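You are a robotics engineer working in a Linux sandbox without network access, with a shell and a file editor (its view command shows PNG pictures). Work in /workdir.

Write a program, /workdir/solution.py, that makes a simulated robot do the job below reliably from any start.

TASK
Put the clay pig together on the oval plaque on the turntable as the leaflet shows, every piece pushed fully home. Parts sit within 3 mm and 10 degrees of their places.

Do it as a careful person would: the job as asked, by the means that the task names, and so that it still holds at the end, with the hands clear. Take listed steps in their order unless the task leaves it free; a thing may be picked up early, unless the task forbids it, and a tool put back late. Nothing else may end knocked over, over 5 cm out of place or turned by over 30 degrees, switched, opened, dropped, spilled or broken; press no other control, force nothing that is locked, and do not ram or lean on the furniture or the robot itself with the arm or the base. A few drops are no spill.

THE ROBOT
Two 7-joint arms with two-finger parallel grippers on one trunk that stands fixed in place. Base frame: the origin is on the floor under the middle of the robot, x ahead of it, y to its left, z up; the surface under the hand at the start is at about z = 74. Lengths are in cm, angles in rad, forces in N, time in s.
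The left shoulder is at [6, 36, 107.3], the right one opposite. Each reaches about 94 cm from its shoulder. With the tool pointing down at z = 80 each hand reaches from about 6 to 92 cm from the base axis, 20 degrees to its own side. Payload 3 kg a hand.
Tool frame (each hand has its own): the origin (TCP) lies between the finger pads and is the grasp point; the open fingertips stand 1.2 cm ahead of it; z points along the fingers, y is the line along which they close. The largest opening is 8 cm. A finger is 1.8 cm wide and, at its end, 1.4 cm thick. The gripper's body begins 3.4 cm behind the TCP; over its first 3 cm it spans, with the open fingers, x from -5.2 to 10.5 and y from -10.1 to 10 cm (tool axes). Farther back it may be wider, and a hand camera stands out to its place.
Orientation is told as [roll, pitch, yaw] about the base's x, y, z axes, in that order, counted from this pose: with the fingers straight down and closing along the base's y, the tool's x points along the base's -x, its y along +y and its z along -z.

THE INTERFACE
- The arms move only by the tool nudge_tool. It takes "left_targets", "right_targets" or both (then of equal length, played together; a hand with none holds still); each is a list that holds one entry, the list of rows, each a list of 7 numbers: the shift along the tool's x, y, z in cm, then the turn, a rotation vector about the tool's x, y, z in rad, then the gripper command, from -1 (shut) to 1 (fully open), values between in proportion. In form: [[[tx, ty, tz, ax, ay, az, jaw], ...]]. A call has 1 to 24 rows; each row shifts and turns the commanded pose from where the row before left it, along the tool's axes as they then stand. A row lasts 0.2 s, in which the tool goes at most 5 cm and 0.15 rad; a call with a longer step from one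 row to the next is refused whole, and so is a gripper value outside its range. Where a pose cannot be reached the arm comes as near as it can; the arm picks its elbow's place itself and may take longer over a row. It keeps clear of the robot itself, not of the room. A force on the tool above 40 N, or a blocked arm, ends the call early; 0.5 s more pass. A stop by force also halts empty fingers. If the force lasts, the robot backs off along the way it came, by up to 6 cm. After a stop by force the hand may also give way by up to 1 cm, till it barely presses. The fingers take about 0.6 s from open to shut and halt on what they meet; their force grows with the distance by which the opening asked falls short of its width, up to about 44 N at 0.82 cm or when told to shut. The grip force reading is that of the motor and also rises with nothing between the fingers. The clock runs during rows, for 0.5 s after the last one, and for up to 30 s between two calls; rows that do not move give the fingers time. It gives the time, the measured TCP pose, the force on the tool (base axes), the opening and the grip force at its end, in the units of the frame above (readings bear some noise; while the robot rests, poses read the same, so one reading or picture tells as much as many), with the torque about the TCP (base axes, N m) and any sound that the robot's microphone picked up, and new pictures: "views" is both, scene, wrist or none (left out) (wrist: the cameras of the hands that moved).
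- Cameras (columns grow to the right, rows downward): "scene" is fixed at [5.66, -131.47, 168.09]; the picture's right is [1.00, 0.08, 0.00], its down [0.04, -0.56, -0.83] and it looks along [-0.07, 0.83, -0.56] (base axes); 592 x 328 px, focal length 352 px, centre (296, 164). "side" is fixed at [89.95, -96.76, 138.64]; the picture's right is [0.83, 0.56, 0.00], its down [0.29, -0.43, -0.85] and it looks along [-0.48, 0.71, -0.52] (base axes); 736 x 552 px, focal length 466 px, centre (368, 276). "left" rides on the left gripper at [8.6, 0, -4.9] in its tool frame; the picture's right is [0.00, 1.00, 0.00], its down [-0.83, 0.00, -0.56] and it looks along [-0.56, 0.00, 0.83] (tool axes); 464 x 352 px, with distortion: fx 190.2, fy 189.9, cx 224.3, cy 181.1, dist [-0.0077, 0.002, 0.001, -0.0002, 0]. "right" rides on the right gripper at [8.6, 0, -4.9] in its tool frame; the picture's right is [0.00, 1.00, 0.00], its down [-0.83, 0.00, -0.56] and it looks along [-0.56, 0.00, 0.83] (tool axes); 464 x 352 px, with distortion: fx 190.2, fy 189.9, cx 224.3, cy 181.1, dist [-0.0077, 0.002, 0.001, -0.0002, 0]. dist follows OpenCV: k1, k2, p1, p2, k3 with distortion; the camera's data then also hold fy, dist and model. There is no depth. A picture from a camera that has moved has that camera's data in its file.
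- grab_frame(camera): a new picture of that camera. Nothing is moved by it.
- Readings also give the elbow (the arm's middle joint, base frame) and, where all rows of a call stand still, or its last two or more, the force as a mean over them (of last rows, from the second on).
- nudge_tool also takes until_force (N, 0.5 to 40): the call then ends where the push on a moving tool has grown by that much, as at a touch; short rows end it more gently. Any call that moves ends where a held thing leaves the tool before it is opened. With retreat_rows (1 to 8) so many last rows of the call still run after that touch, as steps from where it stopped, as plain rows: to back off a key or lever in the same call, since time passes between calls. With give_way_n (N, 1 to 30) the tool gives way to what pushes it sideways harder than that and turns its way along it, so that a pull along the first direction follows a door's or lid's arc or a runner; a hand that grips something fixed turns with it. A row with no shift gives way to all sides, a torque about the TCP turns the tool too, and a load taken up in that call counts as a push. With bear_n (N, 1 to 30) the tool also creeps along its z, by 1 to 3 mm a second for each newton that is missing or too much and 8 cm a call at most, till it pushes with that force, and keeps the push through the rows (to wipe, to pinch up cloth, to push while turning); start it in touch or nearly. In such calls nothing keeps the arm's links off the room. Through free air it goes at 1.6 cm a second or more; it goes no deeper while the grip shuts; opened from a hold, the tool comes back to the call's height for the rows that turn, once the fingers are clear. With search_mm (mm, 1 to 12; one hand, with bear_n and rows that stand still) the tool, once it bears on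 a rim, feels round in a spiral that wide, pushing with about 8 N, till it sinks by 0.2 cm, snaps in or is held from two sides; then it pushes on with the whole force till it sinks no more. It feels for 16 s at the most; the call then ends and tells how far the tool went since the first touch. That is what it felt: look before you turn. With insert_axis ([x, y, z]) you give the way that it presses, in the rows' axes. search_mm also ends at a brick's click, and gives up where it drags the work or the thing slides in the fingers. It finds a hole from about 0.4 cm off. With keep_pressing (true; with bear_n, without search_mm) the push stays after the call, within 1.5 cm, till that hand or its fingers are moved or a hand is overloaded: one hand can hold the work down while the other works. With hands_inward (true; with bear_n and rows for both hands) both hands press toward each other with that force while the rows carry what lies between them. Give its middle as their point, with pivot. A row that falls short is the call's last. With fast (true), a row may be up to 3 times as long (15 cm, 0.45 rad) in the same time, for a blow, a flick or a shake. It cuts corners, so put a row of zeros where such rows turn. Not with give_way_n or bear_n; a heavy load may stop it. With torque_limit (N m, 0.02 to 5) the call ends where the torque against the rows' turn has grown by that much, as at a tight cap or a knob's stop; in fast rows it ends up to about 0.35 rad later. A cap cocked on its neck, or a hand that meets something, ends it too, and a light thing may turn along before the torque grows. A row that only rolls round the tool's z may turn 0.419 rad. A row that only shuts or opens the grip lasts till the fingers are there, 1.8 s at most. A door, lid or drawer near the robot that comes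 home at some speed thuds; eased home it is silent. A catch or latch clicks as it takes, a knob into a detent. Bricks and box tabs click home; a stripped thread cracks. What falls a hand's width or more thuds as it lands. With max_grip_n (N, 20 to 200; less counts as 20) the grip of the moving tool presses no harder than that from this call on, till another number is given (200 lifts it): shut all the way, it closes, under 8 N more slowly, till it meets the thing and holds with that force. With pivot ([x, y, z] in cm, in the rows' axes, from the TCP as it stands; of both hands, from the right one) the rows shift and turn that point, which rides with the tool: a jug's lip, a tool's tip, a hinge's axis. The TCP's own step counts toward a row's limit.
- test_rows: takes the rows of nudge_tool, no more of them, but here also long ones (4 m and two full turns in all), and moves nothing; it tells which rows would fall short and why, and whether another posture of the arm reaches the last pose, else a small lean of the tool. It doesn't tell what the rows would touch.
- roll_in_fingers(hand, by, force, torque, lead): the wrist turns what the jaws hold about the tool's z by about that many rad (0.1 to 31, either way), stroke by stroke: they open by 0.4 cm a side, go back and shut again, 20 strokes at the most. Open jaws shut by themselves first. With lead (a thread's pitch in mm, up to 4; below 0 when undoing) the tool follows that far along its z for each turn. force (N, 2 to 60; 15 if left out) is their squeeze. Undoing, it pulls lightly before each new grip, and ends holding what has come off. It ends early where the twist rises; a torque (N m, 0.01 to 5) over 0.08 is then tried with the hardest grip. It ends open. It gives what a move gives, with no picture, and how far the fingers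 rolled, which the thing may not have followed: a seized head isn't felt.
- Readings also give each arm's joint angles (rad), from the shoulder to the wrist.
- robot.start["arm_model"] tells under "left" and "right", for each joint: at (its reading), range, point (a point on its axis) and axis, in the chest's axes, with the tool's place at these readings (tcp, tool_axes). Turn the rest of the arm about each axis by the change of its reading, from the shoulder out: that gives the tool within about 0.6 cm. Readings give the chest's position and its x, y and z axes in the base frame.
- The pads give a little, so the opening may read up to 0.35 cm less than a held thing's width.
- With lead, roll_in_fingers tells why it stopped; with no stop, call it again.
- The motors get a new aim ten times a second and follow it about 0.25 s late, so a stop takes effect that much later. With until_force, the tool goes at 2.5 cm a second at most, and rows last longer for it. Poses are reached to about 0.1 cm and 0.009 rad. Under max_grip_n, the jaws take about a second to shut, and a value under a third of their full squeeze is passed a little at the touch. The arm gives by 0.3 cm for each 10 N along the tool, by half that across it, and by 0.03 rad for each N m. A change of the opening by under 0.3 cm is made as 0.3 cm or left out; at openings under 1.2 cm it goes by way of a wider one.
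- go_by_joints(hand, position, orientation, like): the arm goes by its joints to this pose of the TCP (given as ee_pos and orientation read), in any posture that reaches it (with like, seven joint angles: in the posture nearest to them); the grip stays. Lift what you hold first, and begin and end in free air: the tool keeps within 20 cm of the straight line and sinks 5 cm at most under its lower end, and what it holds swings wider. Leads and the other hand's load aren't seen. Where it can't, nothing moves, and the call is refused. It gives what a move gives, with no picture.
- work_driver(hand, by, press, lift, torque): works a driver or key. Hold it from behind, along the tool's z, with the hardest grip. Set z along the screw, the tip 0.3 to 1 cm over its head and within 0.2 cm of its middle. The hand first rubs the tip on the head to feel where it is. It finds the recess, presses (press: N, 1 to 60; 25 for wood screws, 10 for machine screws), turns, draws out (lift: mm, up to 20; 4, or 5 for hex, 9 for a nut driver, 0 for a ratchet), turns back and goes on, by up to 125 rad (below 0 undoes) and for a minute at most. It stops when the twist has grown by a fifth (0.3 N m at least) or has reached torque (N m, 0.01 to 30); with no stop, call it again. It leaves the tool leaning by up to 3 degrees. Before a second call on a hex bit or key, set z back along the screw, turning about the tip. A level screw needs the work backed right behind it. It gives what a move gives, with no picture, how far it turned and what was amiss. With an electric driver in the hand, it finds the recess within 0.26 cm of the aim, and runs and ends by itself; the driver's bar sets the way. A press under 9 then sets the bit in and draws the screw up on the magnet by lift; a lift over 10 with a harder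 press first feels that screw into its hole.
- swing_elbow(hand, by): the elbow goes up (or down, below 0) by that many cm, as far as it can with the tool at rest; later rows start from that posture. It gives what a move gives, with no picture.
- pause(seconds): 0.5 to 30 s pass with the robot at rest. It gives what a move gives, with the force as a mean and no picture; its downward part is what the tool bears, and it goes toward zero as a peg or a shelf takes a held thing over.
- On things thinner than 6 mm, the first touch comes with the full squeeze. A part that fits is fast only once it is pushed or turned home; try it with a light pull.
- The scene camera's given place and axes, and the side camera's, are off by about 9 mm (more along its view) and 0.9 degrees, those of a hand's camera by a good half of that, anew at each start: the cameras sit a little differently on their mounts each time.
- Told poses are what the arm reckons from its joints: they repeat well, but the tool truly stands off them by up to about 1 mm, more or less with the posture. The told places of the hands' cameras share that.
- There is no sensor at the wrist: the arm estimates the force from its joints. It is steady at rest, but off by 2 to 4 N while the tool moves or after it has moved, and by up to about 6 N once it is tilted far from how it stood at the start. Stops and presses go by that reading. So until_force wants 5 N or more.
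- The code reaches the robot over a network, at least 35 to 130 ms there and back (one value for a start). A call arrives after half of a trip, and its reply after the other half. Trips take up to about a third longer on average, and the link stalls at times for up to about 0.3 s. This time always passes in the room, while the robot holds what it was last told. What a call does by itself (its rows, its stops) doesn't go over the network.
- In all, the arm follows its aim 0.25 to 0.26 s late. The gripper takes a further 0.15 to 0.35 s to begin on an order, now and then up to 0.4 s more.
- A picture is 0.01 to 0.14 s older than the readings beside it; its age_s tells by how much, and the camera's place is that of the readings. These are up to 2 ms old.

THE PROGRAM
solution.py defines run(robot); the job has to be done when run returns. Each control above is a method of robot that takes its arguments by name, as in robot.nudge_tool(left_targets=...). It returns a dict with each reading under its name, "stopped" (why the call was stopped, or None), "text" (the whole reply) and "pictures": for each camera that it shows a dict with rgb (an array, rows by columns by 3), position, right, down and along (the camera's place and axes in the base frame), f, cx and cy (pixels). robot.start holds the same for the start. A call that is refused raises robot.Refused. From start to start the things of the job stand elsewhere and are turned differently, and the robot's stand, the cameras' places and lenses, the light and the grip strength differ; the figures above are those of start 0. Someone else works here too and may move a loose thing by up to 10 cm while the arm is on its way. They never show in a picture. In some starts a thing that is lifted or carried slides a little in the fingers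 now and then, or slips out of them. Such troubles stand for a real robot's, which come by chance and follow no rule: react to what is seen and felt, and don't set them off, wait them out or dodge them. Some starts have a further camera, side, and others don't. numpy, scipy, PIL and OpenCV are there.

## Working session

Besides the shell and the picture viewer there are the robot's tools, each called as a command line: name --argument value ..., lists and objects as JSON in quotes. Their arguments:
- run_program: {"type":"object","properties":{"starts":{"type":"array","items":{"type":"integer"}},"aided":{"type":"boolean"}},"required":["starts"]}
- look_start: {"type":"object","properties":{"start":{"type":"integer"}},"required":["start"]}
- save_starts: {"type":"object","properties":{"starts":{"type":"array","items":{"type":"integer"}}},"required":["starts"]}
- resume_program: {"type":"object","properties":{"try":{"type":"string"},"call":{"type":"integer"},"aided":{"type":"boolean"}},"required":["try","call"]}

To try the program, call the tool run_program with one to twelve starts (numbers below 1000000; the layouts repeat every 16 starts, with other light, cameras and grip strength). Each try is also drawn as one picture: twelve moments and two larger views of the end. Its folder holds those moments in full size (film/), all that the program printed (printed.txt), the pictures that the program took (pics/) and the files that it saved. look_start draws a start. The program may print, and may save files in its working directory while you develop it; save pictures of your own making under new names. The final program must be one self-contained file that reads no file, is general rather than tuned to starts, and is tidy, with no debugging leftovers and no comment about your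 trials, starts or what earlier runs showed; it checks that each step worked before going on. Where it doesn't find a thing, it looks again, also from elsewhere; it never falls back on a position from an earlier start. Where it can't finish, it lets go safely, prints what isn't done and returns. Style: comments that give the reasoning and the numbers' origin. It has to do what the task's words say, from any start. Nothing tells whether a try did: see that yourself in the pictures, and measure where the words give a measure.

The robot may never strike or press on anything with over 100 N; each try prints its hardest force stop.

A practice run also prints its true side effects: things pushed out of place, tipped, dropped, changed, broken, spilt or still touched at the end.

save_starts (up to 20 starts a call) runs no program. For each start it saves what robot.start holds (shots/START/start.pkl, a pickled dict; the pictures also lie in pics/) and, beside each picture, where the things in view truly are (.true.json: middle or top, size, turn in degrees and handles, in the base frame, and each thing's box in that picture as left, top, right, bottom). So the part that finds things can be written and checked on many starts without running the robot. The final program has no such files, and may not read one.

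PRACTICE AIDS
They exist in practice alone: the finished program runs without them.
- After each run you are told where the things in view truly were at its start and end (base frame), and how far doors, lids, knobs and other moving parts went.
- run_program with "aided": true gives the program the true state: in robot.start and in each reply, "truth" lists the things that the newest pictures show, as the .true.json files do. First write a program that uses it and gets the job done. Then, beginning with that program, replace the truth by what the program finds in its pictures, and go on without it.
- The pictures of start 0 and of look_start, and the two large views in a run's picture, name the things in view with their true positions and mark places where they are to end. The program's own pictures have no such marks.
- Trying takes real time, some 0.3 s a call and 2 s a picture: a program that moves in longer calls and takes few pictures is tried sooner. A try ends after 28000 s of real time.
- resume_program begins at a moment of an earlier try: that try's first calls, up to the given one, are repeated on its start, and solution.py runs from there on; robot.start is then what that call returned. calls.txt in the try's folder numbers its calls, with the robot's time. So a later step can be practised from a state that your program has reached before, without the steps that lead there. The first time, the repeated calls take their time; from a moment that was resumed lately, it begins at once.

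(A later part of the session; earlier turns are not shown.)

```bash
cd /workdir && cat src/i_scene.py src/j_eyes.py; cat dev/z_trace.py dev/e11.py
```

```text
# ----------------------------------------------------------------------------------------------
# Finding the furniture
# ----------------------------------------------------------------------------------------------
WOOD_RATIOS = np.array([0.23, 0.0, -0.37])      # log of R, G and B over G on the table top


def table_tones(view):
    """The colours of the wood that lies in front of the robot."""
    pixels = view.project(grid(np.arange(45, 75.0), np.arange(-50, 50.0), [TABLE_Z]))
    rgb = view.sample(pixels[view.holds(pixels)])
    return rgb[(tones(rgb)[1] > 0.33) & (rgb[:, 0] < 245)]


def white_balance(view):
    """Gains that take the camera's colour cast away, by giving the table its known colour."""
    shades = np.log(table_tones(view) + 6)
    return np.exp(WOOD_RATIOS - np.median(shades - shades[:, 1:2], 0))


def best_pose(views, maps, poses, points, weights):
    """Of the poses, the one that lays the points with positive weights where the maps (-1 to 1, and
    0 where nothing can be told) are high and the others where they are low, and its score."""
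    score = np.zeros(len(poses))
    for view, evidence in zip(views, maps):
        for i in range(0, len(poses), 2000):
            pixels = view.project(points, poses[i:i + 2000].astype(np.float32))
            score[i:i + 2000] += (view.sample(pixels, evidence) * view.holds(pixels)) @ weights
    return poses[score.argmax()], score.max() / np.abs(weights).sum()


def evidence_of(view, colour, hidden=()):
    likeness = looks_like(colour, *tones(view.rgb))
    return np.where(view.covered(hidden), 0, 2 * likeness - 1).astype(np.float32)


def level_poses(xs, ys, z, yaws=(0,)):
    x, y, yaw = grid(xs, ys, yaws).T
    return pose(about(2, yaw), np.c_[x, y, np.full(len(x), z)])


def find_turntable(views):
    """A white disc with wood all round it."""
    rings = lathe([(0, 7), (0, PLATE_RADIUS - 1), (0, PLATE_RADIUS + 1), (0, PLATE_RADIUS + 2.5)], sides=20)
    return best_pose(views, [evidence_of(view, "white") for view in views],
                     level_poses(np.arange(35, 90, 0.7), np.arange(-35, 35, 0.7), PLATE_Z),
                     rings, np.repeat([1, 1, -1, -1], 20))


def find_leaflet(views, turntable):
    """A sheet that leans back behind the turntable, told by its lower edge and corners."""
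    half, slope = LEAFLET_SIZE[0] / 2, about(1, np.pi / 2 - LEAFLET_SLOPE)
    points = [np.r_[grid([0], np.linspace(-half + 2, half - 2, 14), [d]),
                    grid([0], [d - half, half - d], np.arange(2, 14, 2))] for d in (0.8, -0.8)]
    x, y = turntable.T[:2, 3]
    poses = level_poses(x + np.arange(15, 32, 0.6), y + np.arange(-20, 25, 0.8), TABLE_Z + 0.4,
                        np.arange(-18, 19, 3) * DEG) @ pose(slope)
    return best_pose(views, [evidence_of(view, "paper", [turntable]) for view in views], poses,
                     np.concatenate(points), np.repeat([1, -1], len(points[0])))


def find_block(views, turntable):
    """A square of wood that is lighter than the table."""
    maps = []
    for view in views:
        light, warmth, _ = tones(view.rgb)
        likeness = step((light - np.median(tones(table_tones(view))[0]) - 0.22) / 0.06) * step((warmth - 0.2) / 0.05)
        maps.append(np.where(view.covered([turntable]), 0, 2 * likeness - 1).astype(np.float32))
    ring = grid(*[np.linspace(-1, 1, 5)] * 2, [0])
    ring = ring[np.abs(ring).max(1) == 1]
    x, y = turntable.T[:2, 3]
    poses = level_poses(x + np.arange(-10, 10), y + np.r_[-40:-20, 21:41], BLOCK_Z, np.arange(-45, 45, 5) * DEG)
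    return best_pose(views, maps, poses, np.r_[ring * (BLOCK_HALF - 0.9), ring * (BLOCK_HALF + 0.9)],
                     np.repeat([1, -1], len(ring)))


def find_plaque(views, turntable):
    """The plaque is nearly as white as the plate, so it is told by its wooden rod and pegs."""
    points = np.r_[grid([0], [ROD_AT], np.linspace(PLAQUE_TOP + 0.5, ROD_TOP - 0.5, 4)),
                   [(*at, PLAQUE_TOP + z) for at in PEGS["trotter"] + PEGS["apple"] for z in (0.4, 0.9)]]
    maps = [cv2.GaussianBlur(cv2.dilate(evidence_of(view, "wood"), np.ones((3, 3))), (0, 0), 1.5) for view in views]
    x, y = turntable.T[:2, 3]
    steps = np.arange(-6, 6.1, 0.35)
    return best_pose(views, maps, level_poses(x + steps, y + steps, PLATE_Z, np.arange(0, 360, 4) * DEG),
                     points, np.ones(len(points)))
# ----------------------------------------------------------------------------------------------
# Choosing where to look from
# ----------------------------------------------------------------------------------------------
FINGER_ROW = 0.3            # the fingers reach up to this slope under the picture's middle
LOW_PITCHES = (-62, -45, -28, -10, 8)     # of the tool, for views from 4 to 74 degrees over the level
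MOUNT_BELIEF = belief(0.35, 0.006)      # the cameras sit some 5 mm and half a degree off


class Eyes:
    """The two hand cameras. Their poses are reckoned from the tools' readings, so that an error in
    those is the same in what is seen and in where the hand then goes."""

    def __init__(self, rig):
        self.rig, self.mounts, self.balances, self.first = rig, {}, {}, []
        for hand in HANDS:
            picture = rig.read["pictures"].get(hand) or rig.robot.grab_frame(camera=hand)["pictures"][hand]
            axes = np.array([picture["right"], picture["down"], picture["along"]], float).T
            told = pose(Rotation.from_matrix(axes).as_matrix(), picture["position"])
            self.mounts[hand] = inverse(rig.tool(hand)) @ told
            self.balances[hand] = white_balance(View(picture, hand, told))
            self.first.append(self.view(hand, picture))

    def view(self, hand, picture):
        rig = self.rig
        view = View(picture, hand, rig.tool(hand) @ self.mounts[hand], self.balances[hand])
        view.tool = rig.tool(hand)
        view.screens = gripper_at(view.tool, rig.gap(hand), "palm") + gripper_at(rig.tool(other(hand)), rig.gap(other(hand)))
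        return view

    def take(self, hand):
        return self.view(hand, self.rig.robot.grab_frame(camera=hand)["pictures"][hand])

    def calibrate(self, views, things, beliefs, others, reaches):
        fit(things, views, others, beliefs, reaches, MOUNT_BELIEF)
        self.mounts.update({view.hand: inverse(view.tool) @ view.T for view in views})

    def sharpness(self, cameras, points, normals=None):
        """For cameras and points [camera, point]: what a picture tells of the point's place, as a
        3 x 3 matrix in (pixels / cm) squared; zero where the point is out of the picture. A point
        with a normal lies on a face, and only shows from that side."""
        lens = self.first[0]
        seen = place(inverse(cameras), points)
        slope = seen[..., :2] / np.maximum(seen[..., 2:], 0.1)
        inside = lens.holds(slope * lens.focal + lens.centre, 14) & (slope[..., 1] < FINGER_ROW)
        rays = points - cameras[:, None, :3, 3]
        weight, rays = inside * lens.focal[0] ** 2 / np.sum(rays ** 2, -1), unit(rays)
        if normals is None:
            # Parts on the table hide each other in a flat view, so only views over 40 degrees count fully.
            weight *= np.where(points[:, 2] < PLATE_Z, np.clip((-rays[..., 2] - 0.5) / 0.2, 0, 1), 1)
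        else:
            weight *= np.clip((-np.sum(rays * normals, -1) - 0.6) / 0.2, 0, 1)
        return weight[..., None, None] * (np.eye(3) - rays[..., None] * rays[..., None, :])

    def study(self, hand, points, views, distances, enough, but=(), normals=None, foci=None, most=8, floor=0,
              pitches=(-28, -10, 8, 24), busy=()):
        """Adds pictures to views, taken from about that far, till the points have been seen well
        and from different sides: till the log of the determinant of their sharpness is enough.
        The things in but do not hide them; the other arm will take the postures in busy."""
        rig, mount, second = self.rig, self.mounts[hand], other(hand)
        screens = [thing for thing in rig.room.furniture() + rig.room.things() if thing not in but]
        foci = points.mean(0, keepdims=True) if foci is None else foci
        yaw, pitch, side, distance = grid(np.arange(0, 360, 30), pitches, [0, -27, 27][:3 if len(foci) < 3 else 1], distances).T
        rot = about(2, yaw * DEG) @ about(1, pitch * DEG) @ TOOL_DOWN
        # The focus lies 24 degrees off the fingers' direction: in the middle of the free picture.
        sight = about(1, -24 * DEG) @ about(0, side * DEG) @ EZ * distance[:, None] + mount[:3, 3]
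        tools = pose(rot, foci[:, None] - (rot @ sight[..., None])[..., 0]).reshape(-1, 4, 4)
        tools = tools[place(tools, gripper_skin(WIDEST)[::7])[..., 2].min(1) > floor]
        offers, postures = self.sharpness(tools @ mount, points, normals), {}
        known = np.tile(np.eye(3), (len(points), 1, 1))
        for camera in [view.T for view in views] + [rig.arms[second].tool(q) @ self.mounts[second] for q in busy[-1:]]:
            known += self.sharpness(camera[None], points, normals)[0] * unhidden(camera, points, screens)[:, None, None]
        screens += gripper_at(rig.arms[second].tool(busy[-1]), rig.gap(second)) if len(busy) else []

        def worth(information):
            return np.minimum(np.linalg.slogdet(information)[1], enough).mean(-1)

        def posture(T):
            q = rig.postures(hand, T) if rig.room.clearance(T[None], rig.gap(hand))[0] > 1.5 else []
            for theirs in busy:
                q = q[rig.apart(hand, q, rig.gap(hand), theirs, rig.gap(second) + LET_GO) > 1.5] if len(q) else q
            return q[0] if len(q) and rig.arms[hand].awkwardness(q[0]) < 4 else None

        while most:
            here = rig.tool(hand)
            trouble = 1 + np.linalg.norm(tools[:, :3, 3] - here[:3, 3], axis=1) / 150 + turn_between(tools, here) / 6
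            gains = worth(known + offers) - worth(known)
            while True:             # only the most promising poses are checked for free sight and reach
                i = np.argmax(gains / trouble)
                if gains[i] < (0.06 if len(foci) > 1 else 0.3):
                    return
                if i in postures:
                    break
                offers[i] *= unhidden(tools[i] @ mount, points, screens)[:, None, None]
                postures[i] = posture(tools[i]) if offers[i].any() else None
                gains[i] = (postures[i] is not None) * (worth(known + offers[i]) - worth(known))
                offers[i] *= postures[i] is not None
            with contextlib.suppress(NoWay):
                rig.go(hand, tools[i], postures[i])
                views.append(self.take(hand))
                known, most = known + offers[i], most - 1
            offers[i] = 0




def P(*a): print(*a)
def rv(T): return np.degrees(turn_vector(T[:3,:3])).round(0)
def truths(job): return [true_thing(t) for t in job.rig.robot.truth if t['name'] in NAMES]
def err(job,thing):
    c=[t for t in truths(job) if t.kind==thing.kind]
    if not c: return ''
    t=min(c,key=lambda t:np.linalg.norm(middle(t)-middle(thing)))
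    return f'[err {thing.kind} {((middle(thing)-middle(t))*10).round(1)} {np.degrees(angle_between(t.T[:3,2],thing.T[:3,2])):.0f}d' +(f' x{np.degrees(angle_between(t.T[:3,0],thing.T[:3,0])):.0f}' if KINDS.get(thing.kind) is None or KINDS[thing.kind].turns else '')+']'
def trace(cls,name,pre=None,post=None):
    f=getattr(cls,name) if cls else globals()[name]
    def g(*a,**k):
        if pre: pre(*a,**k)
        c=time.process_time();r=f(*a,**k)
        if post: post(r,time.process_time()-c,*a,**k)
        return r
    if cls: setattr(cls,name,g)
    else: globals()[name]=g
def pdesc(p):
    if not p: return None
    el=lambda T:f"el{np.degrees(np.arcsin(-T[2,2])):.0f}/az{np.degrees(np.arctan2(T[1,2],T[0,2])):.0f}/cam{np.degrees(np.arctan2(T[1,0],T[0,0])):.0f}"
    if isinstance(p,Reach): return f'{el(p.T)} c{p.cost:.1f}'
    return f"{p.hand} {p.part.kind} c{p.cost:.1f} w{p.width:.1f} op{p.pick.opening:.1f} pick {pdesc(p.pick)} seat {pdesc(p.seat)}"
def freeze(job):
    room,rig=job.room,job.rig;th=lambda t:t and (t.kind,t.T)
    return dict(f=[th(t) for t in room.furniture()+[room.plaque]],centre=room.centre,built=[th(t) for t in room.built],loose=[th(t) for t in room.loose],insp=[t in job.inspected for t in room.loose],
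        mounts=job.eyes.mounts,bal=job.eyes.balances,aim=rig.aim,opening=rig.opening,load={h:th(t) for h,t in rig.load.items()},pic=rig.robot.npic)
def thaw(job,S):
    th=lambda t:t and thing_at(*t);rig=job.rig
    room=job.room=rig.room=Room(*map(th,S['f']));room.centre=S['centre'];room.built=list(map(th,S['built']));room.loose=list(map(th,S['loose']))
    job.regrip=False;job.inspected=[t for t,i in zip(room.loose,S['insp']) if i];job.eyes.mounts=S['mounts'];job.eyes.balances=S['bal'];rig.aim=S['aim'];rig.opening=S['opening'];rig.load={h:th(t) for h,t in S['load'].items()}
def snap(job,tag):
    n=job.rig.robot.n
    if job.rig.robot.tape: pickle.dump((n,tag,freeze(job)),job.states);job.states.flush()
def load_state(run,n):
    with open(f'/workdir/runs/{run}/states.pkl','rb') as f:
        while True:
            m,tag,S=pickle.load(f)
            if m==n: return S
def install():
    def adv(j,i): snap(j,'advance');P(f'== step {i} {STEPS[i][0]} call {j.rig.robot.n} t {j.rig.read["t"]:.0f}')
    trace(Job,'advance',adv)
    for n in('inspect','search','push_turntable','lay_down','make_room'): trace(Job,n,lambda j,*a,n=n:P('--',n,[getattr(x,'kind',x) for x in a if isinstance(x,(Thing,np.ndarray,str,int))]))
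    trace(Job,'confirm',None,lambda r,c,j,p,v:P('   confirm',p.kind,middle(p),p.T[:3,2],err(j,p)))
    trace(Job,'find_parts',None,lambda r,c,j,*a:P(f'-- parts {c:.0f}s missing',j.missing(),' '.join(f'{t.kind[:3]}{middle(t)[:2].round(0)}t{np.degrees(np.arccos(t.T[2,2])):.0f}' for t in j.room.loose)))
    trace(Job,'gauge_load',lambda j,*a:snap(j,'load'),lambda r,c,j,h,*a:P(f'   load {j.rig.load[h].T[:3,3]} {j.rig.load[h].T[:3,2]}',err(j,j.held(h))))
    trace(Job,'gauge',lambda j,*a:snap(j,'gauge'),lambda r,c,j,h,i,w,d:P(f'   OFF {(r[1][:3,3]*10).round(1)} {rv(r[1])} {c:.1f}s n{len(w)} pig {np.array(j.pig_share)}',err(j,j.host(i)),true_off(j,j.held(h),i)))
    trace(Job,'let_go',lambda j,*a:snap(j,'let_go'),lambda r,c,j,h,i,*a:P(f'   CHECK {np.array(j.check[0])} {(j.check[1][:3,3]*10).round(1)} {rv(j.check[1])}',true_off(j,j.room.built[-1],i)))
    trace(None,'refit',None,lambda r,c,t,v,*a,**k:P(f'   refit {t.kind} {r[0]:.2f} {r[1]:.0f} v{len(v)} {c:.1f}s'))
    trace(None,'read_tokens',None,lambda r,c,*a:P('   tokens',r))
    for n in('plan_move','plan_seat','plan_shift'): trace(None,n,None,lambda r,c,*a,n=n,**k:P(f'   {n} {c:.1f}s',pdesc(r)))
    trace(None,'plan_slide',None,lambda r,c,*a:P(f'   plan_slide {c:.1f}s',r))
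def true_off(j,part,i):
    "offset of the part's box middle from where it belongs, in the seat's frame; and tilt's difference"
    raw=[t for t in j.rig.robot.truth if t['name'] in NAMES];a=[t for t in raw if NAMES[t['name']]==part.kind];b=[true_thing(t) for t in raw if NAMES[t['name']]==STEPS[i][1]]
    if not a or not b: return ''
    t=min(a,key=lambda t:np.linalg.norm(np.array(t['centre'])-middle(part)));G=b[0].T@STEPS[i][2];zc=t['size'][2]/2-(1.2 if part.kind in('arm','ear','snout','tail','hat') else 0)
    return f"TRUE {((place(inverse(G),t['centre'])-zc*EZ)*10).round(1)} {t['tilt']-np.degrees(np.arccos(np.clip(G[2,2],-1,1))):.0f}d"
def start_job(robot):
    sys.stdout=Tee();install();job=Job(Rig(Wrap(robot)));job.states=open('states.pkl','wb');return job
def run(robot):
    import traceback
    job=start_job(robot)
    try: job.work()
    except Exception: P(traceback.format_exc())
    P('END',len(job.room.built),job.rig.read['t'],time.process_time())
```

```bash
cd /workdir && cat src/k_find.py; cat dev/env.py dev/fake.py
```

```text
# ----------------------------------------------------------------------------------------------
# Telling the loose parts. The pictures carve out the space that is filled with something of a
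# part's colour; shapes are tried on each lump, fitted to the edges and judged by their pixels; and
# the kit's list decides between them.
# ----------------------------------------------------------------------------------------------
VOXEL = 0.3


def part_likeness(rgb):
    """How much pixels look like clay and like the red parts. Dust on the wood is half as grey."""
    _, warmth, redness = tones(rgb)
    red = step((redness - 0.14) / 0.05)
    return step((0.31 - warmth) / 0.07) * (1 - red), red


def carve(room, views, low, high, known=()):
    """For each voxel of the box between the corners how surely it is clay and how surely red."""
    axes = [np.arange(a, b, VOXEL) for a, b in zip(low, high)]
    points = grid(*axes).astype(np.float32)
    alive = np.flatnonzero(room.on_table(points) & (room.distance(points) > -0.3))
    sums = np.zeros((len(points), 4), np.float32)           # clay, red, weight, and pictures
    for view in views:
        eye, rays = view.T[:3, 3], view.coarse_rays()
        lands = eye + rays * (TABLE_Z - eye[2]) / np.minimum(rays[:, 2:], -1e-3)
        blind = view.covered([room.turntable, room.leaflet, room.plaque] + room.built + list(known))
        sight = np.where(blind | (view.spread(room.on_table(lands)) < 0.9), 0,
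                         view.spread(np.minimum(first_hits([room.block], eye, rays)[0], 200)))
        pixels = view.project(points[alive])
        clay, red, free = view.sample(pixels, np.dstack([*part_likeness(view.rgb), sight]).astype(np.float32)).T
        far = np.linalg.norm(points[alive] - eye, axis=1)
        seen = view.holds(pixels) & (free > far)
        sums[alive] += np.c_[clay, red, np.ones(len(far)), far / 25] * (seen * 25 / far)[:, None]
        alive = alive[sums[alive, 2] - sums[alive, :2].sum(1) < 0.9 + 0.3 * sums[alive, 2]]
    share = np.zeros((len(points), 2), np.float32)
    share[alive] = sums[alive, :2] / np.maximum(sums[alive, 2:3], 0.8) * (sums[alive, 3:] > 1.5)
    return share.reshape(*map(len, axes), 2)


class Patch:
    """The pixels of a picture round a spot, with their votes for each colour against bare wood."""

    def __init__(self, room, view, centre, radius, known=()):
        self.view, self.eye, scale = view, view.T[:3, 3], view.scale(centre)
        rim = view.project(centre + ball(0, radius))
        stride = max(1.0, scale / 11)
        columns, rows = (np.arange(a, b, stride) for a, b in zip(np.maximum(rim.min(0), 1),
                                                                 np.minimum(rim.max(0), view.size - 2)))
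        self.weight = 0
        if min(len(rows), len(columns)) < 5 or place(inverse(view.T), centre)[2] < 3:
            return
        pixels = grid(rows, columns)[:, ::-1]
        rays, rgb = view.rays(pixels), view.sample(pixels)
        distance, behind = first_hits(view.screens + room.furniture() + [room.plaque] + room.built + list(known),
                                      self.eye, rays)
        lands = self.eye + rays * (TABLE_Z - self.eye[2]) / np.minimum(rays[:, 2:], -1e-3)
        clear = (distance > np.linalg.norm(centre - self.eye) - 1) & np.isin(behind, ("", "wood")) & room.on_table(lands)
        off = np.linalg.norm(np.cross(centre - self.eye, rays), axis=1)
        clear &= off < radius
        light, warmth, _ = tones(rgb)
        clay, red = part_likeness(rgb)
        table = clear & (behind == "") & (warmth > 0.45)
        bright = step((light - np.median(light[table] if table.any() else light) - 0.16) / 0.07)
        size = int(scale / stride) | 1
        spot = cv2.morphologyEx(light.reshape(len(rows), -1).astype(np.float32), cv2.MORPH_BLACKHAT,
                                cv2.getStructuringElement(cv2.MORPH_ELLIPSE, (size, size))).ravel()
        dark = step((spot - 0.35) / 0.12)
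        # Dowels and holes are small, but they tell which way a part points: they count double.
        votes = {"clay": 2 * clay - 1 - 0.5 * dark * clay, "red": 2 * red - 1, "white": clay - 0.3,
                 "wood": 2 * (bright * (1 - clay - red) - 0.25) * (behind == "") - clay - red,
                 "dark": 3 * np.maximum(dark, 0.5 * (1 - clay - red)) - 1}
        area = (stride * np.linalg.norm(centre - self.eye) / view.focal[0]) ** 2 * (rays @ view.T[:3, 2]) ** 3
        self.rays, self.area = rays[clear], area[clear]
        self.votes = {colour: vote[clear] * self.area for colour, vote in votes.items()}
        self.share = self.area.sum() / (np.pi * radius ** 2)
        self.weight = min(scale, 14) ** 2 * (self.area[off[clear] < 1.0].sum() > 0.6)

    def judge(self, thing):
        """The votes that the thing gets, its area in sight and its whole area, in square cm."""
        colours = first_hits([thing], self.eye, self.rays)[1]
        return np.array([sum(vote[colours == colour].sum() for colour, vote in self.votes.items()),
                         self.area[colours != ""].sum()])


def patches_at(room, views, centre, radius, known=(), most=5):
    near = sorted((view for view in views if view.holds(view.project(centre), -10)), key=lambda v: -v.scale(centre))
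    patches = [patch for patch in (Patch(room, view, centre, radius, known) for view in near[:most + 2]) if patch.weight]
    return sorted(patches, key=lambda patch: -patch.weight * patch.share)[:most]


def verdict(thing, patches):
    """The votes for the thing as a mean over the patches, and as a share of all that it could get."""
    weights = np.array([patch.weight for patch in patches])
    votes, areas = np.array([patch.judge(thing) for patch in patches]).T
    whole = np.minimum(np.array([patch.share for patch in patches]) + 0.25, 1)
    return weights @ votes / (weights @ whole), weights @ votes / max(weights @ areas, 1e-6)


@functools.cache
def attitudes(kind):
    """Ways in which the kind may lie, as poses with its middle over the origin and its lowest point
    at z = 0; which of them are usual; and points inside it and in a shell round it."""
    size, solids = KINDS[kind], [solid for solid in SHAPES[kind] if solid.colour != "dark"]
    tilts = sorted({0, 30, 60, 90, 120, 150, 180} | set(size.tilts))
    rolls = (0, 45, 90, 135) if size.width != size.depth else (0,)
    yaw, tilt, roll = np.array([(yaw, tilt, roll) for tilt in tilts for roll in rolls for yaw in range(0, 360, 15)
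                                if 0 < tilt < 180 or (roll == 0 and yaw < (180 if len(rolls) > 1 else 1))]).T
    rot = about(2, yaw * DEG) @ about(0, tilt * DEG) @ about(2, roll * DEG)
    at = -rot @ solids[0].middle
    at[:, 2] = -(rot[:, 2] @ np.concatenate([solid.points for solid in solids]).T).min(1)
    points = np.random.default_rng(0).uniform(-1, 1, (2500, 3)) * (solids[0].radius + 0.6) + solids[0].middle
    depth = solids[0].outside(points)
    probes = np.r_[points[depth < -0.1][:40], points[(depth > 0.15) & (depth < 0.6)][:40]]
    return pose(rot, at), np.isin(tilt, size.tilts) & (roll == 0), probes


def guesses(room, kind, filled, low, seed, most=3):
    """The best few ways, with axes well apart, to lay the kind into the filled voxels at the seed."""
    poses, usual, probes = attitudes(kind)
    floors = np.unique([room.floor(seed, inset) for inset in (-1.2, 0, 1.2)])
    shifts = grid(*[np.arange(-2, 3) * VOXEL] * 2, floors) + [*seed[:2], 0]
    strides = np.array(filled.strides) // filled.itemsize
    offsets, bases = ((np.rint(p / VOXEL) @ strides).astype(np.int32) for p in (place(poses, probes), shifts - low))
    match = np.stack([filled.take(offsets + base, mode="clip") @ np.repeat([0.025, -0.01], 40) for base in bases], 1)
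    score, out = match.max(1) + 0.1 * usual, []
    while len(out) < most and score.max() > max([0.3] + [best - 0.2 for best, _, _ in out]):
        i = score.argmax()
        out.append((score[i], thing_at(kind, shifted(poses[i], shifts[match[i].argmax()])), usual[i]))
        score[(angle_between(poses[:, :3, 2], poses[i, :3, 2]) < 50 * DEG) & (usual <= usual[i])] = 0
    return out


def lies_as_usual(thing):
    size, (across, _, up) = KINDS[thing.kind], thing.T[2, :3]
    return (min(abs(np.arccos(np.clip(up, -1, 1)) / DEG - np.array(size.tilts))) < 3
            and (size.width == size.depth or abs(across) < 0.05))


def resting_belief(usual):
    return belief((0.5, 0.5, 0.004), (0.003, 0.003, 0.3)) if usual else belief((0.5, 0.5, 0.1), 0.2)


def turn_to_marks(thing, views, any_way):
    """Turns a rounded part about its axis, or any way, till its dark marks lie on dark spots."""
    marks = np.array([solid.middle for solid in thing.solids if solid.colour == "dark"])
    centre = thing.solids[0].middle
    turns = about(2, np.arange(0, 360, 6) * DEG)
    if any_way:
        turns = np.r_[turns, Rotation.random(12000, random_state=0).as_matrix()]
    poses = thing.T @ pose(turns, centre - turns @ centre)
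    points, score = place(poses, marks), np.zeros(len(poses))
    for view in views:
        size = int(view.scale(middle(thing)) * 1.3) | 1
        spots = cv2.morphologyEx(tones(view.rgb)[0], cv2.MORPH_BLACKHAT, np.ones((size, size), np.uint8))
        spots = cv2.GaussianBlur(np.minimum(spots, 0.8), (0, 0), size / 7)
        facing = np.sum(unit(points - middle(thing)) * unit(view.T[:3, 3] - points), -1)
        score += ((view.sample(view.project(points), spots) - 0.15) * np.clip(2 * facing - 0.5, 0, 1)).sum(1)
    thing.T = poses[score.argmax()]


def tokens(thing):
    """Where a trotter's cleft may be and a snout's nostrils are, and which way those spots face."""
    points, normals = ([(0, -1.65, 1.1), (0, 1.65, 1.1)], [-EY, EY]) if thing.kind == "trotter" else ([1.5 * EZ], [EZ])
    return place(thing.T, points), np.array(normals) @ thing.T[:3, :3].T


def read_tokens(thing, views, others):
    """Turns a trotter to its cleft and a snout to its nostrils. Tells whether the pictures show them."""
    points, normals = tokens(thing)
    plain = [(view, end) for view in views for end in np.flatnonzero(
        (np.sum(unit(view.T[:3, 3] - points) * normals, 1) > 0.5) & (view.scale(points) > 7.5)
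        & view.holds(view.project(points), 8) & unhidden(view.T, points, view.screens + others))]
    if plain and thing.kind == "snout":
        turn_to_marks(thing, [view for view, _ in plain], False)
    elif plain:
        # The cleft is a dark line under 1 mm wide that runs up the middle of one end.
        x, z = grid(np.arange(-10, 11) * 0.05, np.linspace(0.75, 1.45, 8)).T
        y = 1.364 * np.sqrt((1.21 - 0.4 * (z - 0.95) ** 2) ** 2 - x ** 2)
        votes = 0
        for view, end in plain:
            across = tones(view.sample(view.project(np.c_[x, (2 * end - 1) * y, z], thing.T)))[0].reshape(21, -1).mean(1)
            dip = np.max(np.minimum(across[:-8], across[8:]) - across[4:-4])
            votes += (1 - 2 * end) * np.clip(dip - 0.17, -0.12, 0.25)     # it is 0.3 to 0.8 deep, shading under 0.1
        thing.T = thing.T @ pose(about(2, np.pi * (votes < 0)))
    return bool(plain)


def silhouette(thing, view):
    return cv2.convexHull(view.project(thing.solids[0].points, thing.T).astype(np.float32))


def explained(spots, thing, views):
    """Which of the spots lie before, in or behind the thing in most of the pictures."""
    count = np.zeros(len(spots))
    for view in views:
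        mask, ring = np.zeros(view.size[::-1], np.uint8), silhouette(thing, view).round().astype(np.int32)
        cv2.polylines(cv2.fillConvexPoly(mask, ring, 1), [ring], True, 1, int(0.7 * view.scale(middle(thing))) + 1)
        count += view.sample(view.project(spots), mask)
    return count > 0.55 * len(views)


@dataclass
class Candidate:
    thing: Thing
    score: float
    views: list

    def overlap(self, second):
        """The share of its pixels that the second one claims as well."""
        rings = [(silhouette(self.thing, view), silhouette(second.thing, view)) for view in self.views]
        return np.mean([cv2.intersectConvexConvex(a, b)[0] / max(cv2.contourArea(a), 1) for a, b in rings])


def try_shapes(room, rough, patches):
    """Fits the rough guesses at one spot, and returns the best candidate of each kind."""
    views, best = [patch.view for patch in patches], {}
    for _, thing, usual in sorted(rough, key=lambda guess: -guess[0] * guess[1].solids[0].radius):
        if np.pi * thing.solids[0].radius ** 2 < 0.5 * max([0] + [found.score for found in best.values()]):
            continue
        fit([thing], views, [room.turntable, room.block], [resting_belief(usual)], (4, 2))
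        if thing.kind in ("body", "head", "snout") or (thing.kind in ("trotter", "apple") and not usual):
            turn_to_marks(thing, views, not usual and thing.kind != "snout")
            fit([thing], views, [room.turntable, room.block], [resting_belief(usual)], (2.5, 1.5))
        score, quality = verdict(thing, patches)
        score *= 1 if usual else 0.95
        if quality > 0.3 and (thing.kind not in best or score > best[thing.kind].score):
            best[thing.kind] = Candidate(thing, score, views)
    return list(best.values())


def recognise(room, views, wanted, low, high, known=()):
    """Finds parts of the wanted kinds (a list, with repeats) in the box between the corners."""
    share, found = carve(room, views, low, high, known), []
    for channel, colour in enumerate(("clay", "red")):
        kinds = [kind for kind in dict.fromkeys(wanted) if SHAPES[kind][0].colour == colour]
        filled = step((share[..., channel] - 0.62) / 0.15)
        smooth = ndimage.gaussian_filter(filled, 0.45 / VOXEL)
        spots = low + VOXEL * np.argwhere(smooth > 0.25)
        heights = (smooth + 0.3 * ndimage.distance_transform_edt(smooth > 0.5, VOXEL))[smooth > 0.25]
        heights *= spots[:, 2] < room.floor(spots, -1) + 3.1        # no part has its middle higher
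        while kinds and np.any(heights > 0.25):
            seed = spots[heights.argmax()]
            heights[np.linalg.norm(spots - seed, axis=1) < 1.0] = 0
            rough = [guess for kind in kinds for guess in guesses(room, kind, filled, low, seed)]
            large = any(KINDS[thing.kind].width > 4 for _, thing, _ in rough)
            patches = patches_at(room, views, seed, 4.6 if large else 3.6, known) if rough else []
            tried = try_shapes(room, rough, patches) if patches else []
            if tried:
                best = max(tried, key=lambda candidate: candidate.score)
                heights[explained(spots, best.thing, best.views)] = 0
                found += tried
    if not found:
        return []
    rows = [[candidate.thing.kind == kind for candidate in found] for kind in KINDS]
    rows += [[candidate is a or candidate is b for candidate in found] for a, b in itertools.combinations(found, 2)
             if SHAPES[a.thing.kind][0].colour == SHAPES[b.thing.kind][0].colour
             and np.linalg.norm(middle(a.thing) - middle(b.thing)) < 10 and max(a.overlap(b), b.overlap(a)) > 0.4]
    limits = [wanted.count(kind) for kind in KINDS] + [1] * (len(rows) - len(KINDS))
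    chosen = optimize.milp([-candidate.score for candidate in found], integrality=1, bounds=optimize.Bounds(0, 1),
                           constraints=optimize.LinearConstraint(np.array(rows, float), ub=limits)).x
    return [candidate.thing for candidate, taken in zip(found, chosen) if taken > 0.5]
import glob,sys
for f in sorted(glob.glob('/workdir/src/[a-w]_*.py')): exec(compile(open(f).read(),f,'exec'))
exec(open('/workdir/dev/y_base.py').read());exec(open('/workdir/dev/fake.py').read())
def sheet(ims,cols,name='/workdir/v/a.png'):
    ims=[np.clip(i,0,255).astype(np.uint8) for i in ims];ims=[i if i.ndim==3 else np.dstack([i]*3) for i in ims]
    while len(ims)%cols: ims.append(ims[0]*0)
    cv2.imwrite(name,np.vstack([np.hstack(ims[i:i+cols]) for i in range(0,len(ims),cols)])[:,:,::-1])
def overlay(view,things,half=None,X=None,n=260,extra=(),img=None):
    src=np.clip(view.rgb if img is None else img,0,255).astype(np.uint8)
    if X is None: A=np.eye(3)[:2];im=src.copy()
    else:
        c=view.project(np.array([X],float))[0];r=half*view.focal[0]/place(inverse(view.T),np.array(X,float))[2];k=n/2/r
        A=np.array([[k,0,n/2-k*c[0]],[0,k,n/2-k*c[1]]]);im=cv2.warpAffine(src,A,(n,n),flags=cv2.INTER_CUBIC)
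    for t in things:
        p,nn,col=outline(view,t,[o for o in list(things)+list(extra) if o is not t])
        for u in (view.project(p,t.T)@A[:,:2].T+A[:,2]) if len(p) else []: cv2.circle(im,tuple((u*8).round().astype(int)),6,(0,255,0),-1,cv2.LINE_AA,3)
    return im
CAM=pose(np.array([[0,1,0],[-np.cos(.597),0,-np.sin(.597)],[-np.sin(.597),0,np.cos(.597)]]).T,[8.6,0,-4.9])
def load_views(run,s,tags=None):
    rig=Rig(Fake(s%16));S=rig.read;V=[]
    if s>=16:
        P={h:{**json.load(open(f'/workdir/runs/{run}/pics/000_{h}.json')),'rgb':cv2.imread(f'/workdir/runs/{run}/pics/000_{h}.png')[:,:,::-1]} for h in HANDS}
        rig.read={**S,'pictures':P}
    E=Eyes(rig);V=list(E.first) if s<16 else []
    for e in pickle.load(open(f'/workdir/runs/{run}/log.pkl','rb')):
        if tags and e['tag'] not in tags: continue
        h=e['hand'];rig.read=e['read'];V.append(E.view(h,e['pic']));V[-1].tag=e['tag'];V[-1].truth=e.get('truth')
    return V
def true_calibrate(V,s):
    R=true_room(s);th=[R.turntable,R.block,R.plaque]
    fit(th,V,[R.leaflet],[belief(.02,.001)]*3,(10,6,3,2,1.5),MOUNT_BELIEF);return R
yaw=lambda T:round(np.degrees(np.arctan2(T[1,0],T[0,0])),1)
def tape_job(run,upto=10**9):
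    "job with furniture settled and all views of a tape"
    rp=Replay(run);job=Job(Rig(Wrap(rp)));job.find_furniture();V=list(job.eyes.first)
    for n,(name,k,r) in enumerate(rp.calls[:upto]):
        if name=='grab_frame':
            job.rp=rp;V.append(view_at(job,n))
    job.settle_furniture(V);return job,V
exec(open('/workdir/dev/z_trace.py').read())
def states(run):
    out=[]
    with open(f'/workdir/runs/{run}/states.pkl','rb') as f:
        try:
            while True: out.append(pickle.load(f))
        except EOFError: return out
def read_at(rp,n): return [c[2] for c in rp.calls[:n+1] if 'left_orientation' in c[2]][-1]
def job_at(run,n,fake=False,tag=None):
    "the job as it was at the last snapshot at or before call n; replays from there, or moves a stand-in"
    run=glob.glob(f'/workdir/runs/*{run}')[-1].split('/')[-1]
    m,tag,S=[s for s in states(run) if s[0]<=n and tag in(None,s[1])][-1];rp=Replay(run);w=Wrap(rp);job=Job(Rig(w));thaw(job,S);rp.n=w.n=m;job.rig.read=read_at(rp,m);job.rp=rp
    for k in range(m+1): w.truth=rp.calls[k][2].get('truth') or w.truth
    if fake:
        fk=Fake(0);fk.q={h:job.rig.joints(h) for h in HANDS};fk.g={h:job.rig.gap(h) for h in HANDS};fk.width=lambda h:fk.g[h] if job.rig.load[h] else 0;w.r=fk
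    return job
def view_at(job,n):
    name,k,_=job.rp.calls[n];job.rig.read=read_at(job.rp,n);v=job.eyes.view(k['camera'],job.rp.reply(n)['pictures'][k['camera']]);v.n=n;v.truth=[true_thing(x) for x in job.rp.calls[n][2].get('truth') or [] if x['name'] in NAMES];return v
import glob
"kinematic stand-in for the robot (no pictures, no contact)"
class Fake:
    offline=True
    class Refused(Exception): pass
    def __init__(s,start):
        s.start=pickle.load(open(f'/workdir/shots/{start}/start.pkl','rb'));s.arm={h:Arm(h,s.start) for h in HANDS}
        s.q={h:np.array(s.start[h+'_joint angles']) for h in HANDS};s.g={h:8. for h in HANDS};s.t=0;s.width=lambda h:0
    def reply(s,stopped=None):
        r=dict(stopped=stopped,text='',t=s.t,pictures=s.start['pictures'])
        for h in HANDS:
            T=s.arm[h].tool(s.q[h]);r[h+'_ee_pos']=T[:3,3].round(2).tolist();r[h+'_orientation']=Rotation.from_matrix(T[:3,:3]@TOOL_DOWN).as_euler('xyz').tolist()
            r[h+'_joint angles']=s.q[h].tolist();r[h+'_finger_gap']=s.g[h];r[h+'_gripper_force']=0;r[h+'_force']=[0,0,0];r[h+'_moment']=[0,0,0]
        return r
    def go_by_joints(s,hand,position,orientation,like):
        s.t+=1+np.abs(s.q[hand]-like).max()*2.5;s.q[hand]=np.array(like);return s.reply()
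    def nudge_tool(s,**k):
        for h in HANDS:
            if h+'_targets' in k:
                T=s.arm[h].tool(s.q[h]);P=[]
                for r in k[h+'_targets'][0]: T=T@pose(turn(r[3:6]),r[:3]);P.append(T);s.t+=.2
                Q=s.arm[h].follow(s.q[h],P)
                if Q is None: return s.reply('fell short')
                s.q[h]=Q[-1];s.g[h]=max(r[6]*4+4,s.width(h))
        s.t+=.5;return s.reply()
    def grab_frame(s,camera): return s.reply()
    def pause(s,seconds): return s.reply()
class End(BaseException): pass
class Replay:
    "plays a run's tape back"
    offline=True
    class Refused(Exception): pass
    def __init__(s,run,upto=10**9):
        s.dir=f'/workdir/runs/{run}';s.calls=[];s.n=0;s.upto=upto;s.off=[]
        with open(s.dir+'/tape.pkl','rb') as f:
            try:
                while True: s.calls.append(pickle.load(f))
            except EOFError: pass
        names=sorted({f.split('/')[-1].split('_')[0] for f in glob.glob(s.dir+'/pics/*.png')},key=int)
        s.names=dict(zip([n for n,c in enumerate(s.calls) if c[2]['pictures']],names))
        s.start=s.reply(0)
    def reply(s,n):
        r=dict(s.calls[n][2]);r['pictures']={c:{**p,'rgb':cv2.imread(f'{s.dir}/pics/{s.names[n]}_{c}.png')[:,:,::-1]} for c,p in r['pictures'].items()};return r
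    def __getattr__(s,name):
        def f(**k):
            s.n+=1
            if s.n>=len(s.calls) or s.n>s.upto or s.calls[s.n][0]!=name: raise End(s.n,name,k)
            return s.reply(s.n)
        return f
```

```bash
cd /workdir && cat dev/y_base.py build_x lg dev/plan_all.py dev/t_off.py; ls runs; df -h . | tail -1; cat runs/017_start6/printed.txt | tail -30
```

```text
import sys,pickle,time,json
class Tee:
    def __init__(s): s.f=open('log.txt','w',buffering=1)
    def write(s,t): s.f.write(t)
    def flush(s): pass
np.set_printoptions(precision=2,suppress=True,linewidth=170)
def dirn(az,el): return np.array([np.cos(el*DEG)*np.cos(az*DEG),np.cos(el*DEG)*np.sin(az*DEG),np.sin(el*DEG)])
NAMES={'clay apple':'apple','clay arm':'arm','clay collar':'collar','clay ear':'ear','clay pig body':'body','clay pig head':'head','clay snout':'snout','clay trotter':'trotter','curly clay tail':'tail','pointed clay hat':'hat','oval clay plaque':'plaque'}
def true_thing(t):
    k=NAMES[t['name']];R=about(2,t['yaw']*DEG)@about(0,t['tilt']*DEG)
    zc=t['size'][2]/2-(1.2 if k in('arm','ear','snout','tail','hat') else 0)
    return thing_at(k,pose(R,np.array(t['centre'])-R[:,2]*zc))
LEAF=[(19.2,12,0),(21.2,1,-4),(23.3,.2,-7.6),(22.4,-6.3,-3.6),(24,2,-1.2),(19.2,3.1,-1.4),(22,7.7,-.9),(23.9,-.3,10.3),(23.2,-2.8,6.5),(23.4,-3.5,0),(22.3,3,-8),(20.7,7.2,-1.5),(23.2,9.3,-3),(23.9,3.2,-13),(23.7,-7.9,.4),(19.6,11.7,-3.2)]
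def true_room(s):
    sys.path.insert(0,'/workdir');from tool_truth import truth
    L=truth(s%16);P=[t for t in L if 'plaque' in t['name']][0]
    c=np.array(P['centre'][:2]);lx,ly,la=LEAF[s%16]
    room=Room(thing_at('turntable',pose(at=np.r_[c,PLATE_Z])),thing_at('block',pose(at=np.r_[c+[-1,-28],BLOCK_Z])),thing_at('leaflet',pose(about(2,la*DEG)@about(1,30*DEG),np.r_[c+[lx,ly],74.5])),true_thing(P))
    room.loose=[true_thing(t) for t in L if t['name'] in NAMES and t is not P]
    if s%16==7: room.loose.append(true_thing(dict(name='curly clay tail',yaw=-34,tilt=90,size=[1.3,1.3,3.4],centre=[49.2,-24.1,75.6])))
    return room
class Wrap:
    "logs calls"
    def __init__(s,r):
        s.r=r;s.Refused=r.Refused;s.n=0;s.npic=0;s.truth=r.start.get('truth') or [];s.tape=None if type(r).__name__ in('Fake','Replay') else open('tape.pkl','wb')
        s.keep('start',{},r.start)
        s.start=dict(r.start)
        if 'arm_model' not in s.start:
            S=pickle.load(open('/workdir/shots/0/start.pkl','rb'));s.start['arm_model']=S['arm_model'];s.start['chest position']=S['chest position']
    def keep(s,name,k,r):
        if s.tape: pickle.dump((name,k,{**r,'pictures':{c:{**p,'rgb':None} for c,p in r.get('pictures',{}).items()}}),s.tape);s.tape.flush()
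    def __getattr__(s,name):
        def f(**k):
            try: r=getattr(s.r,name)(**k)
            except s.Refused as e: print('Refused',name,{a:np.round(b,2).tolist() if isinstance(b,list) else b for a,b in k.items()},e);raise
            s.n+=1;s.keep(name,k,r);s.truth=r.get('truth') or s.truth
            h=k.get('hand') or k.get('camera') or ('left' if 'left_targets' in k else 'right')
            if name in('nudge_tool','go_by_joints','pause'):
                rows=np.array(k[h+'_targets'][0]) if name=='nudge_tool' else None
                d='' if rows is None else f"{len(rows)}r {rows[:,:3].sum(0)} j{rows[-1,6]*4+4:.1f} "+str({a:(np.round(b,2).tolist() if a=='insert_axis' else b) for a,b in k.items() if 'targets' not in a} or '')
                extra=[l for l in r['text'].split('\n') if l and not l.startswith(('t:','left','right','chest','stops so','truth'))]
                print(f"#{s.n} {r['t']:6.1f} {h[0]} {name[:5]} {d} -> {r[h+'_ee_pos']} F{r.get(h+'_mean force',r[h+'_force'])} M{r[h+'_moment']} g{r[h+'_finger_gap']}/{r[h+'_gripper_force']}",' | '.join(extra)[:330])
            return r
        return f
#!/bin/bash
cd /workdir; cat src/[a-w]_*.py dev/y_base.py dev/z_trace.py dev/$1.py > solution.py
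#!/usr/bin/env python3
# lg RUN [from_call [to_call]] [-v] : compact log
import sys,re,glob
a=[x for x in sys.argv[1:] if x[0]!='-'];v='-v' in sys.argv;d=glob.glob(f'/workdir/runs/*{a[0]}')[-1];lo=int(a[1]) if len(a)>1 else 0;hi=int(a[2]) if len(a)>2 else 1e9
n=0;out='';sq=lambda s:re.sub(r'\s+',' ',s).replace('[ ','[').replace(' ]',']').replace('. ',' ').replace('.]',']').strip()
for l in open(d+'/log.txt'):
    if l[0]=='#': n=int(l[1:].split()[0])
    if not lo<=n<=hi: continue
    s=sq(re.sub(r'\|? ?hardest press of base.*','',l))
    if v: print(s[:210]);continue
    if l[0]=='#':
        m=re.search(r' g[\d.-]+/[\d.-]+ (.+)',s)
        if m and not m[1].startswith('age'): out+=f' !#{n} {m[1][:60]}!'
    elif l.startswith('=='): w=s.split();out+=f'\n{w[3]}@{w[5]}:'
    elif s.startswith('refit'): out+=' '+s.split()[2][1:]
    elif s.startswith('OFF'):
        m=re.match(r'OFF (\[.*?\]) (\[.*?\]) \S+ (n\d)',s);t=re.search(r'TRUE (.*)',s);r=lambda x:re.sub(r'-?\d+\.?\d*',lambda k:str(round(float(k[0]))),x)
        out+=f" {m[3]}{r(m[1])}{r(m[2])}"+(f"T{r(t[1])}" if t else '')
    elif s.startswith('CHECK'): out+=' '+s
    elif s.startswith('-- parts'): out+=' parts '+re.search(r'missing (\[.*?\])',s)[1]
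    elif s.startswith('--'): out+=' '+s.split()[1]
    elif s.startswith('plan_'): w=s.split();out+=f" {w[0][5:]}:{'-' if w[2]=='None' else w[2][0]+w[4] if w[0]!='plan_seat' and len(w)>4 else w[-1]}"
    elif s.startswith(('Step','END','Trace','File','The ','Not')) or 'Error' in s: out+=f' <{s[:110]}>'
print(out)
exec(open('/workdir/dev/env.py').read())
def desc(p):
    G=inverse(p.part.T)@p.pick.T;ax=G[2,:3];c=place(inverse(G),KINDS[p.part.kind].waist*EZ)
    el=lambda T:f"el{np.degrees(np.arcsin(-T[2,2])):3.0f} az{np.degrees(np.arctan2(T[1,2],T[0,2])):4.0f} cam{np.degrees(np.arctan2(T[1,0],T[0,0])):4.0f}"
    return f"{p.hand[0]} {p.cost:5.1f} phi {np.degrees(np.arctan2(ax[0],-ax[2])):4.0f} w {p.width:.1f} uw {c[0]:5.2f} {c[2]:4.2f} op {p.pick.opening:.1f} pick {el(p.pick.T)} {p.pick.cost:4.1f} seat {el(p.seat.T)} {p.seat.cost:4.1f}"
def settle(p):
    T=p.seat.T@inverse(p.pick.T)@p.part.T;k=p.part.kind;tilt=np.degrees(np.arccos(T[2,2]))
    rest=min({'trotter':(0,90,180),'snout':(90,180)}.get(k,KINDS[k].tilts[:1]),key=lambda r:abs(r-tilt));c=place(T,p.part.solids[0].middle)
    ax=unit(np.cross(EZ,T[:3,2])+1e-9*EX);R=turn(ax*(rest-tilt)*DEG)@T[:3,:3];R=frame_from(R[:,2],np.cross(R[:,2],EZ)) if k=='ear' else R;T=pose(R,c-R@p.part.solids[0].middle)
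    T[2,3]+=room.floor(c)-place(T,skin(p.part))[:,2].min();p.part.T=T
    return f't{tilt:.0f} {c[0]-room.centre[0]:.0f},{c[1]-room.centre[1]:.0f}'
if __name__=='__main__':
  for s in map(int,[a for a in sys.argv[1:] if a!='-v']):
    rig=Rig(Fake(s));room=rig.room=true_room(s);out=[];t00=time.time()
    for t in room.loose:
        if t.kind=='trotter' and abs(t.T[2,2])<.1: m=middle(t);t.T=t.T@pose(about(2,np.pi/2))
    for kind,host,rel in STEPS:
        goal=[t for t in room.things() if t.kind==host][0].T@rel;parts=[p for p in room.loose if p.kind==kind]
        if not parts: print(kind,'missing');continue
        for attempt in range(5):
            t=time.time();plans=[p for p in [plan_move(rig,p,goal) for p in parts] if p]
            p=min(plans,key=lambda p:p.cost) if plans else None
            if p: break
            q=next(filter(None,(plan_shift(rig,part,goal) for part in parts)),None)
            if not q:
                part=parts[0];all_=room.loose;room.loose=[part];alone=plan_shift(rig,part);room.loose=all_
                if alone:
                    for o in sorted([o for o in room.loose if o is not part],key=lambda o:np.linalg.norm(middle(o)-middle(part)))[:3]:
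                        q=plan_shift(rig,o)
                        if q: break
                else:
                    sl=plan_slide(rig,part)
                    if sl is not None: room.slide_turntable(sl);goal=shifted(goal,sl);out.append(f'[slide {sl[:2].round(1)} {time.time()-t:.0f}s]');continue
            if not q: break
            out.append(f"[{q.part.kind[:2]} {q.hand[0]}{q.pick.cost:.0f} {settle(q)}]")
        part=p.part if p else parts[0]
        if '-v' in sys.argv: print(f"{kind:8s}{time.time()-t:4.1f}s tilt {np.degrees(np.arccos(part.T[2,2])):3.0f}",desc(p) if p else f'NONE {part.T[:2,3]-room.centre}')
        out.append(f'{kind[:2]} {p.hand[0]}{p.cost:.0f}' if p else kind+' NONE')
        room.loose.remove(part);room.built.append(thing_at(kind,goal));by=np.r_[room.centre-room.turntable.T[:2,3],0]
        if abs(by).max()>1: out.append('[back]' if plan_push(rig,by) else '[NOBACK]');room.slide_turntable(by)
    print(s,f'{time.time()-t00:.0f}s',' '.join(out))
exec(open('/workdir/dev/env.py').read());exec(open('/workdir/dev/z_trace.py').read())
# dry run of the flow on the kinematic stand-in, with vision stubbed out
s=int(sys.argv[1]);install();fk=Fake(s);job=Job(Rig(Wrap(fk)));job.room=job.rig.room=true_room(s);job.inspected=[]
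fit=lambda things,*a,**k:np.full((len(things),2),100.)
Job.find_furniture=lambda j:0;Job.settle_furniture=lambda j,v:0;Job.find_parts=lambda j,*a:0;Job.survey=lambda j:[]
f0=Job.fetch
def fetch(j,p): fk.width=lambda h:p.width-.1 if h==p.hand else 0;f0(j,p)
Job.fetch=fetch
job.work()
002_start1
003_start0
004_start11
005_start0
006_start0
007_start0
008_start2
009_start2
010_start0
011_start0
012_start0
013_start0
013_start2
013_start4
013_start7
014_start17
014_start18
014_start19
014_start20
014_start23
014_start25
014_start27
014_start29
015_start32
015_start34
015_start35
015_start36
015_start39
015_start43
016_start1
016_start2
016_start3
016_start5
016_start6
016_start8
017_start1
017_start2
017_start3
017_start6
017_start7
017_start9
/dev/vda        252G  3.3G   78G   4% /
```

```bash
cd /workdir && ./build_x e11 && wc solution.py && python3 -c "
import pickle,numpy as np
S=pickle.load(open('shots/0/start.pkl','rb'))
print(S['arm_model']['left'].keys()); print(np.round(S['arm_model']['left']['range'],2)); print(S['text'][:1500])
"
```

```text
  2241  14509 122313 solution.py
dict_keys(['at', 'range', 'point', 'axis', 'slides', 'tcp', 'tool_axes'])
[[-2.86  2.86]
 [-1.73  1.73]
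 [-2.86  2.86]
 [ 0.1   3.04]
 [-2.86  2.86]
 [-0.58  3.12]
 [-3.65  2.08]]
t: 0.0
left_ee_pos: [47.64, 28.99, 113.76]
left_orientation: [0.0, 0.0, 0.0]
left_force: [0.0, 0.0, 0.0]
left_moment: [0.0, 0.0, 0.0]
left_finger_gap: 8.01
left_gripper_force: 0.1
left_joint angles: [0.063, -0.428, 0.091, 2.337, 0.04, 1.232, 0.131]
left_elbow: [0.32, 35.59, 139.5]
right_ee_pos: [52.58, -14.84, 112.64]
right_orientation: [0.0, 0.0, 0.0]
right_force: [0.0, 0.0, 0.0]
right_moment: [0.0, 0.0, 0.0]
right_finger_gap: 8.01
right_gripper_force: 0.0
right_joint angles: [0.323, -0.145, 0.099, 2.091, 0.016, 1.196, 0.415]
right_elbow: [9.11, -34.09, 139.78]
chest position: [0.01, 0.01, 107.3]
chest axes: [[1.0, 0.0, 0.0], [0.0, 1.0, 0.0], [0.0, 0.0, 1.0]]
```

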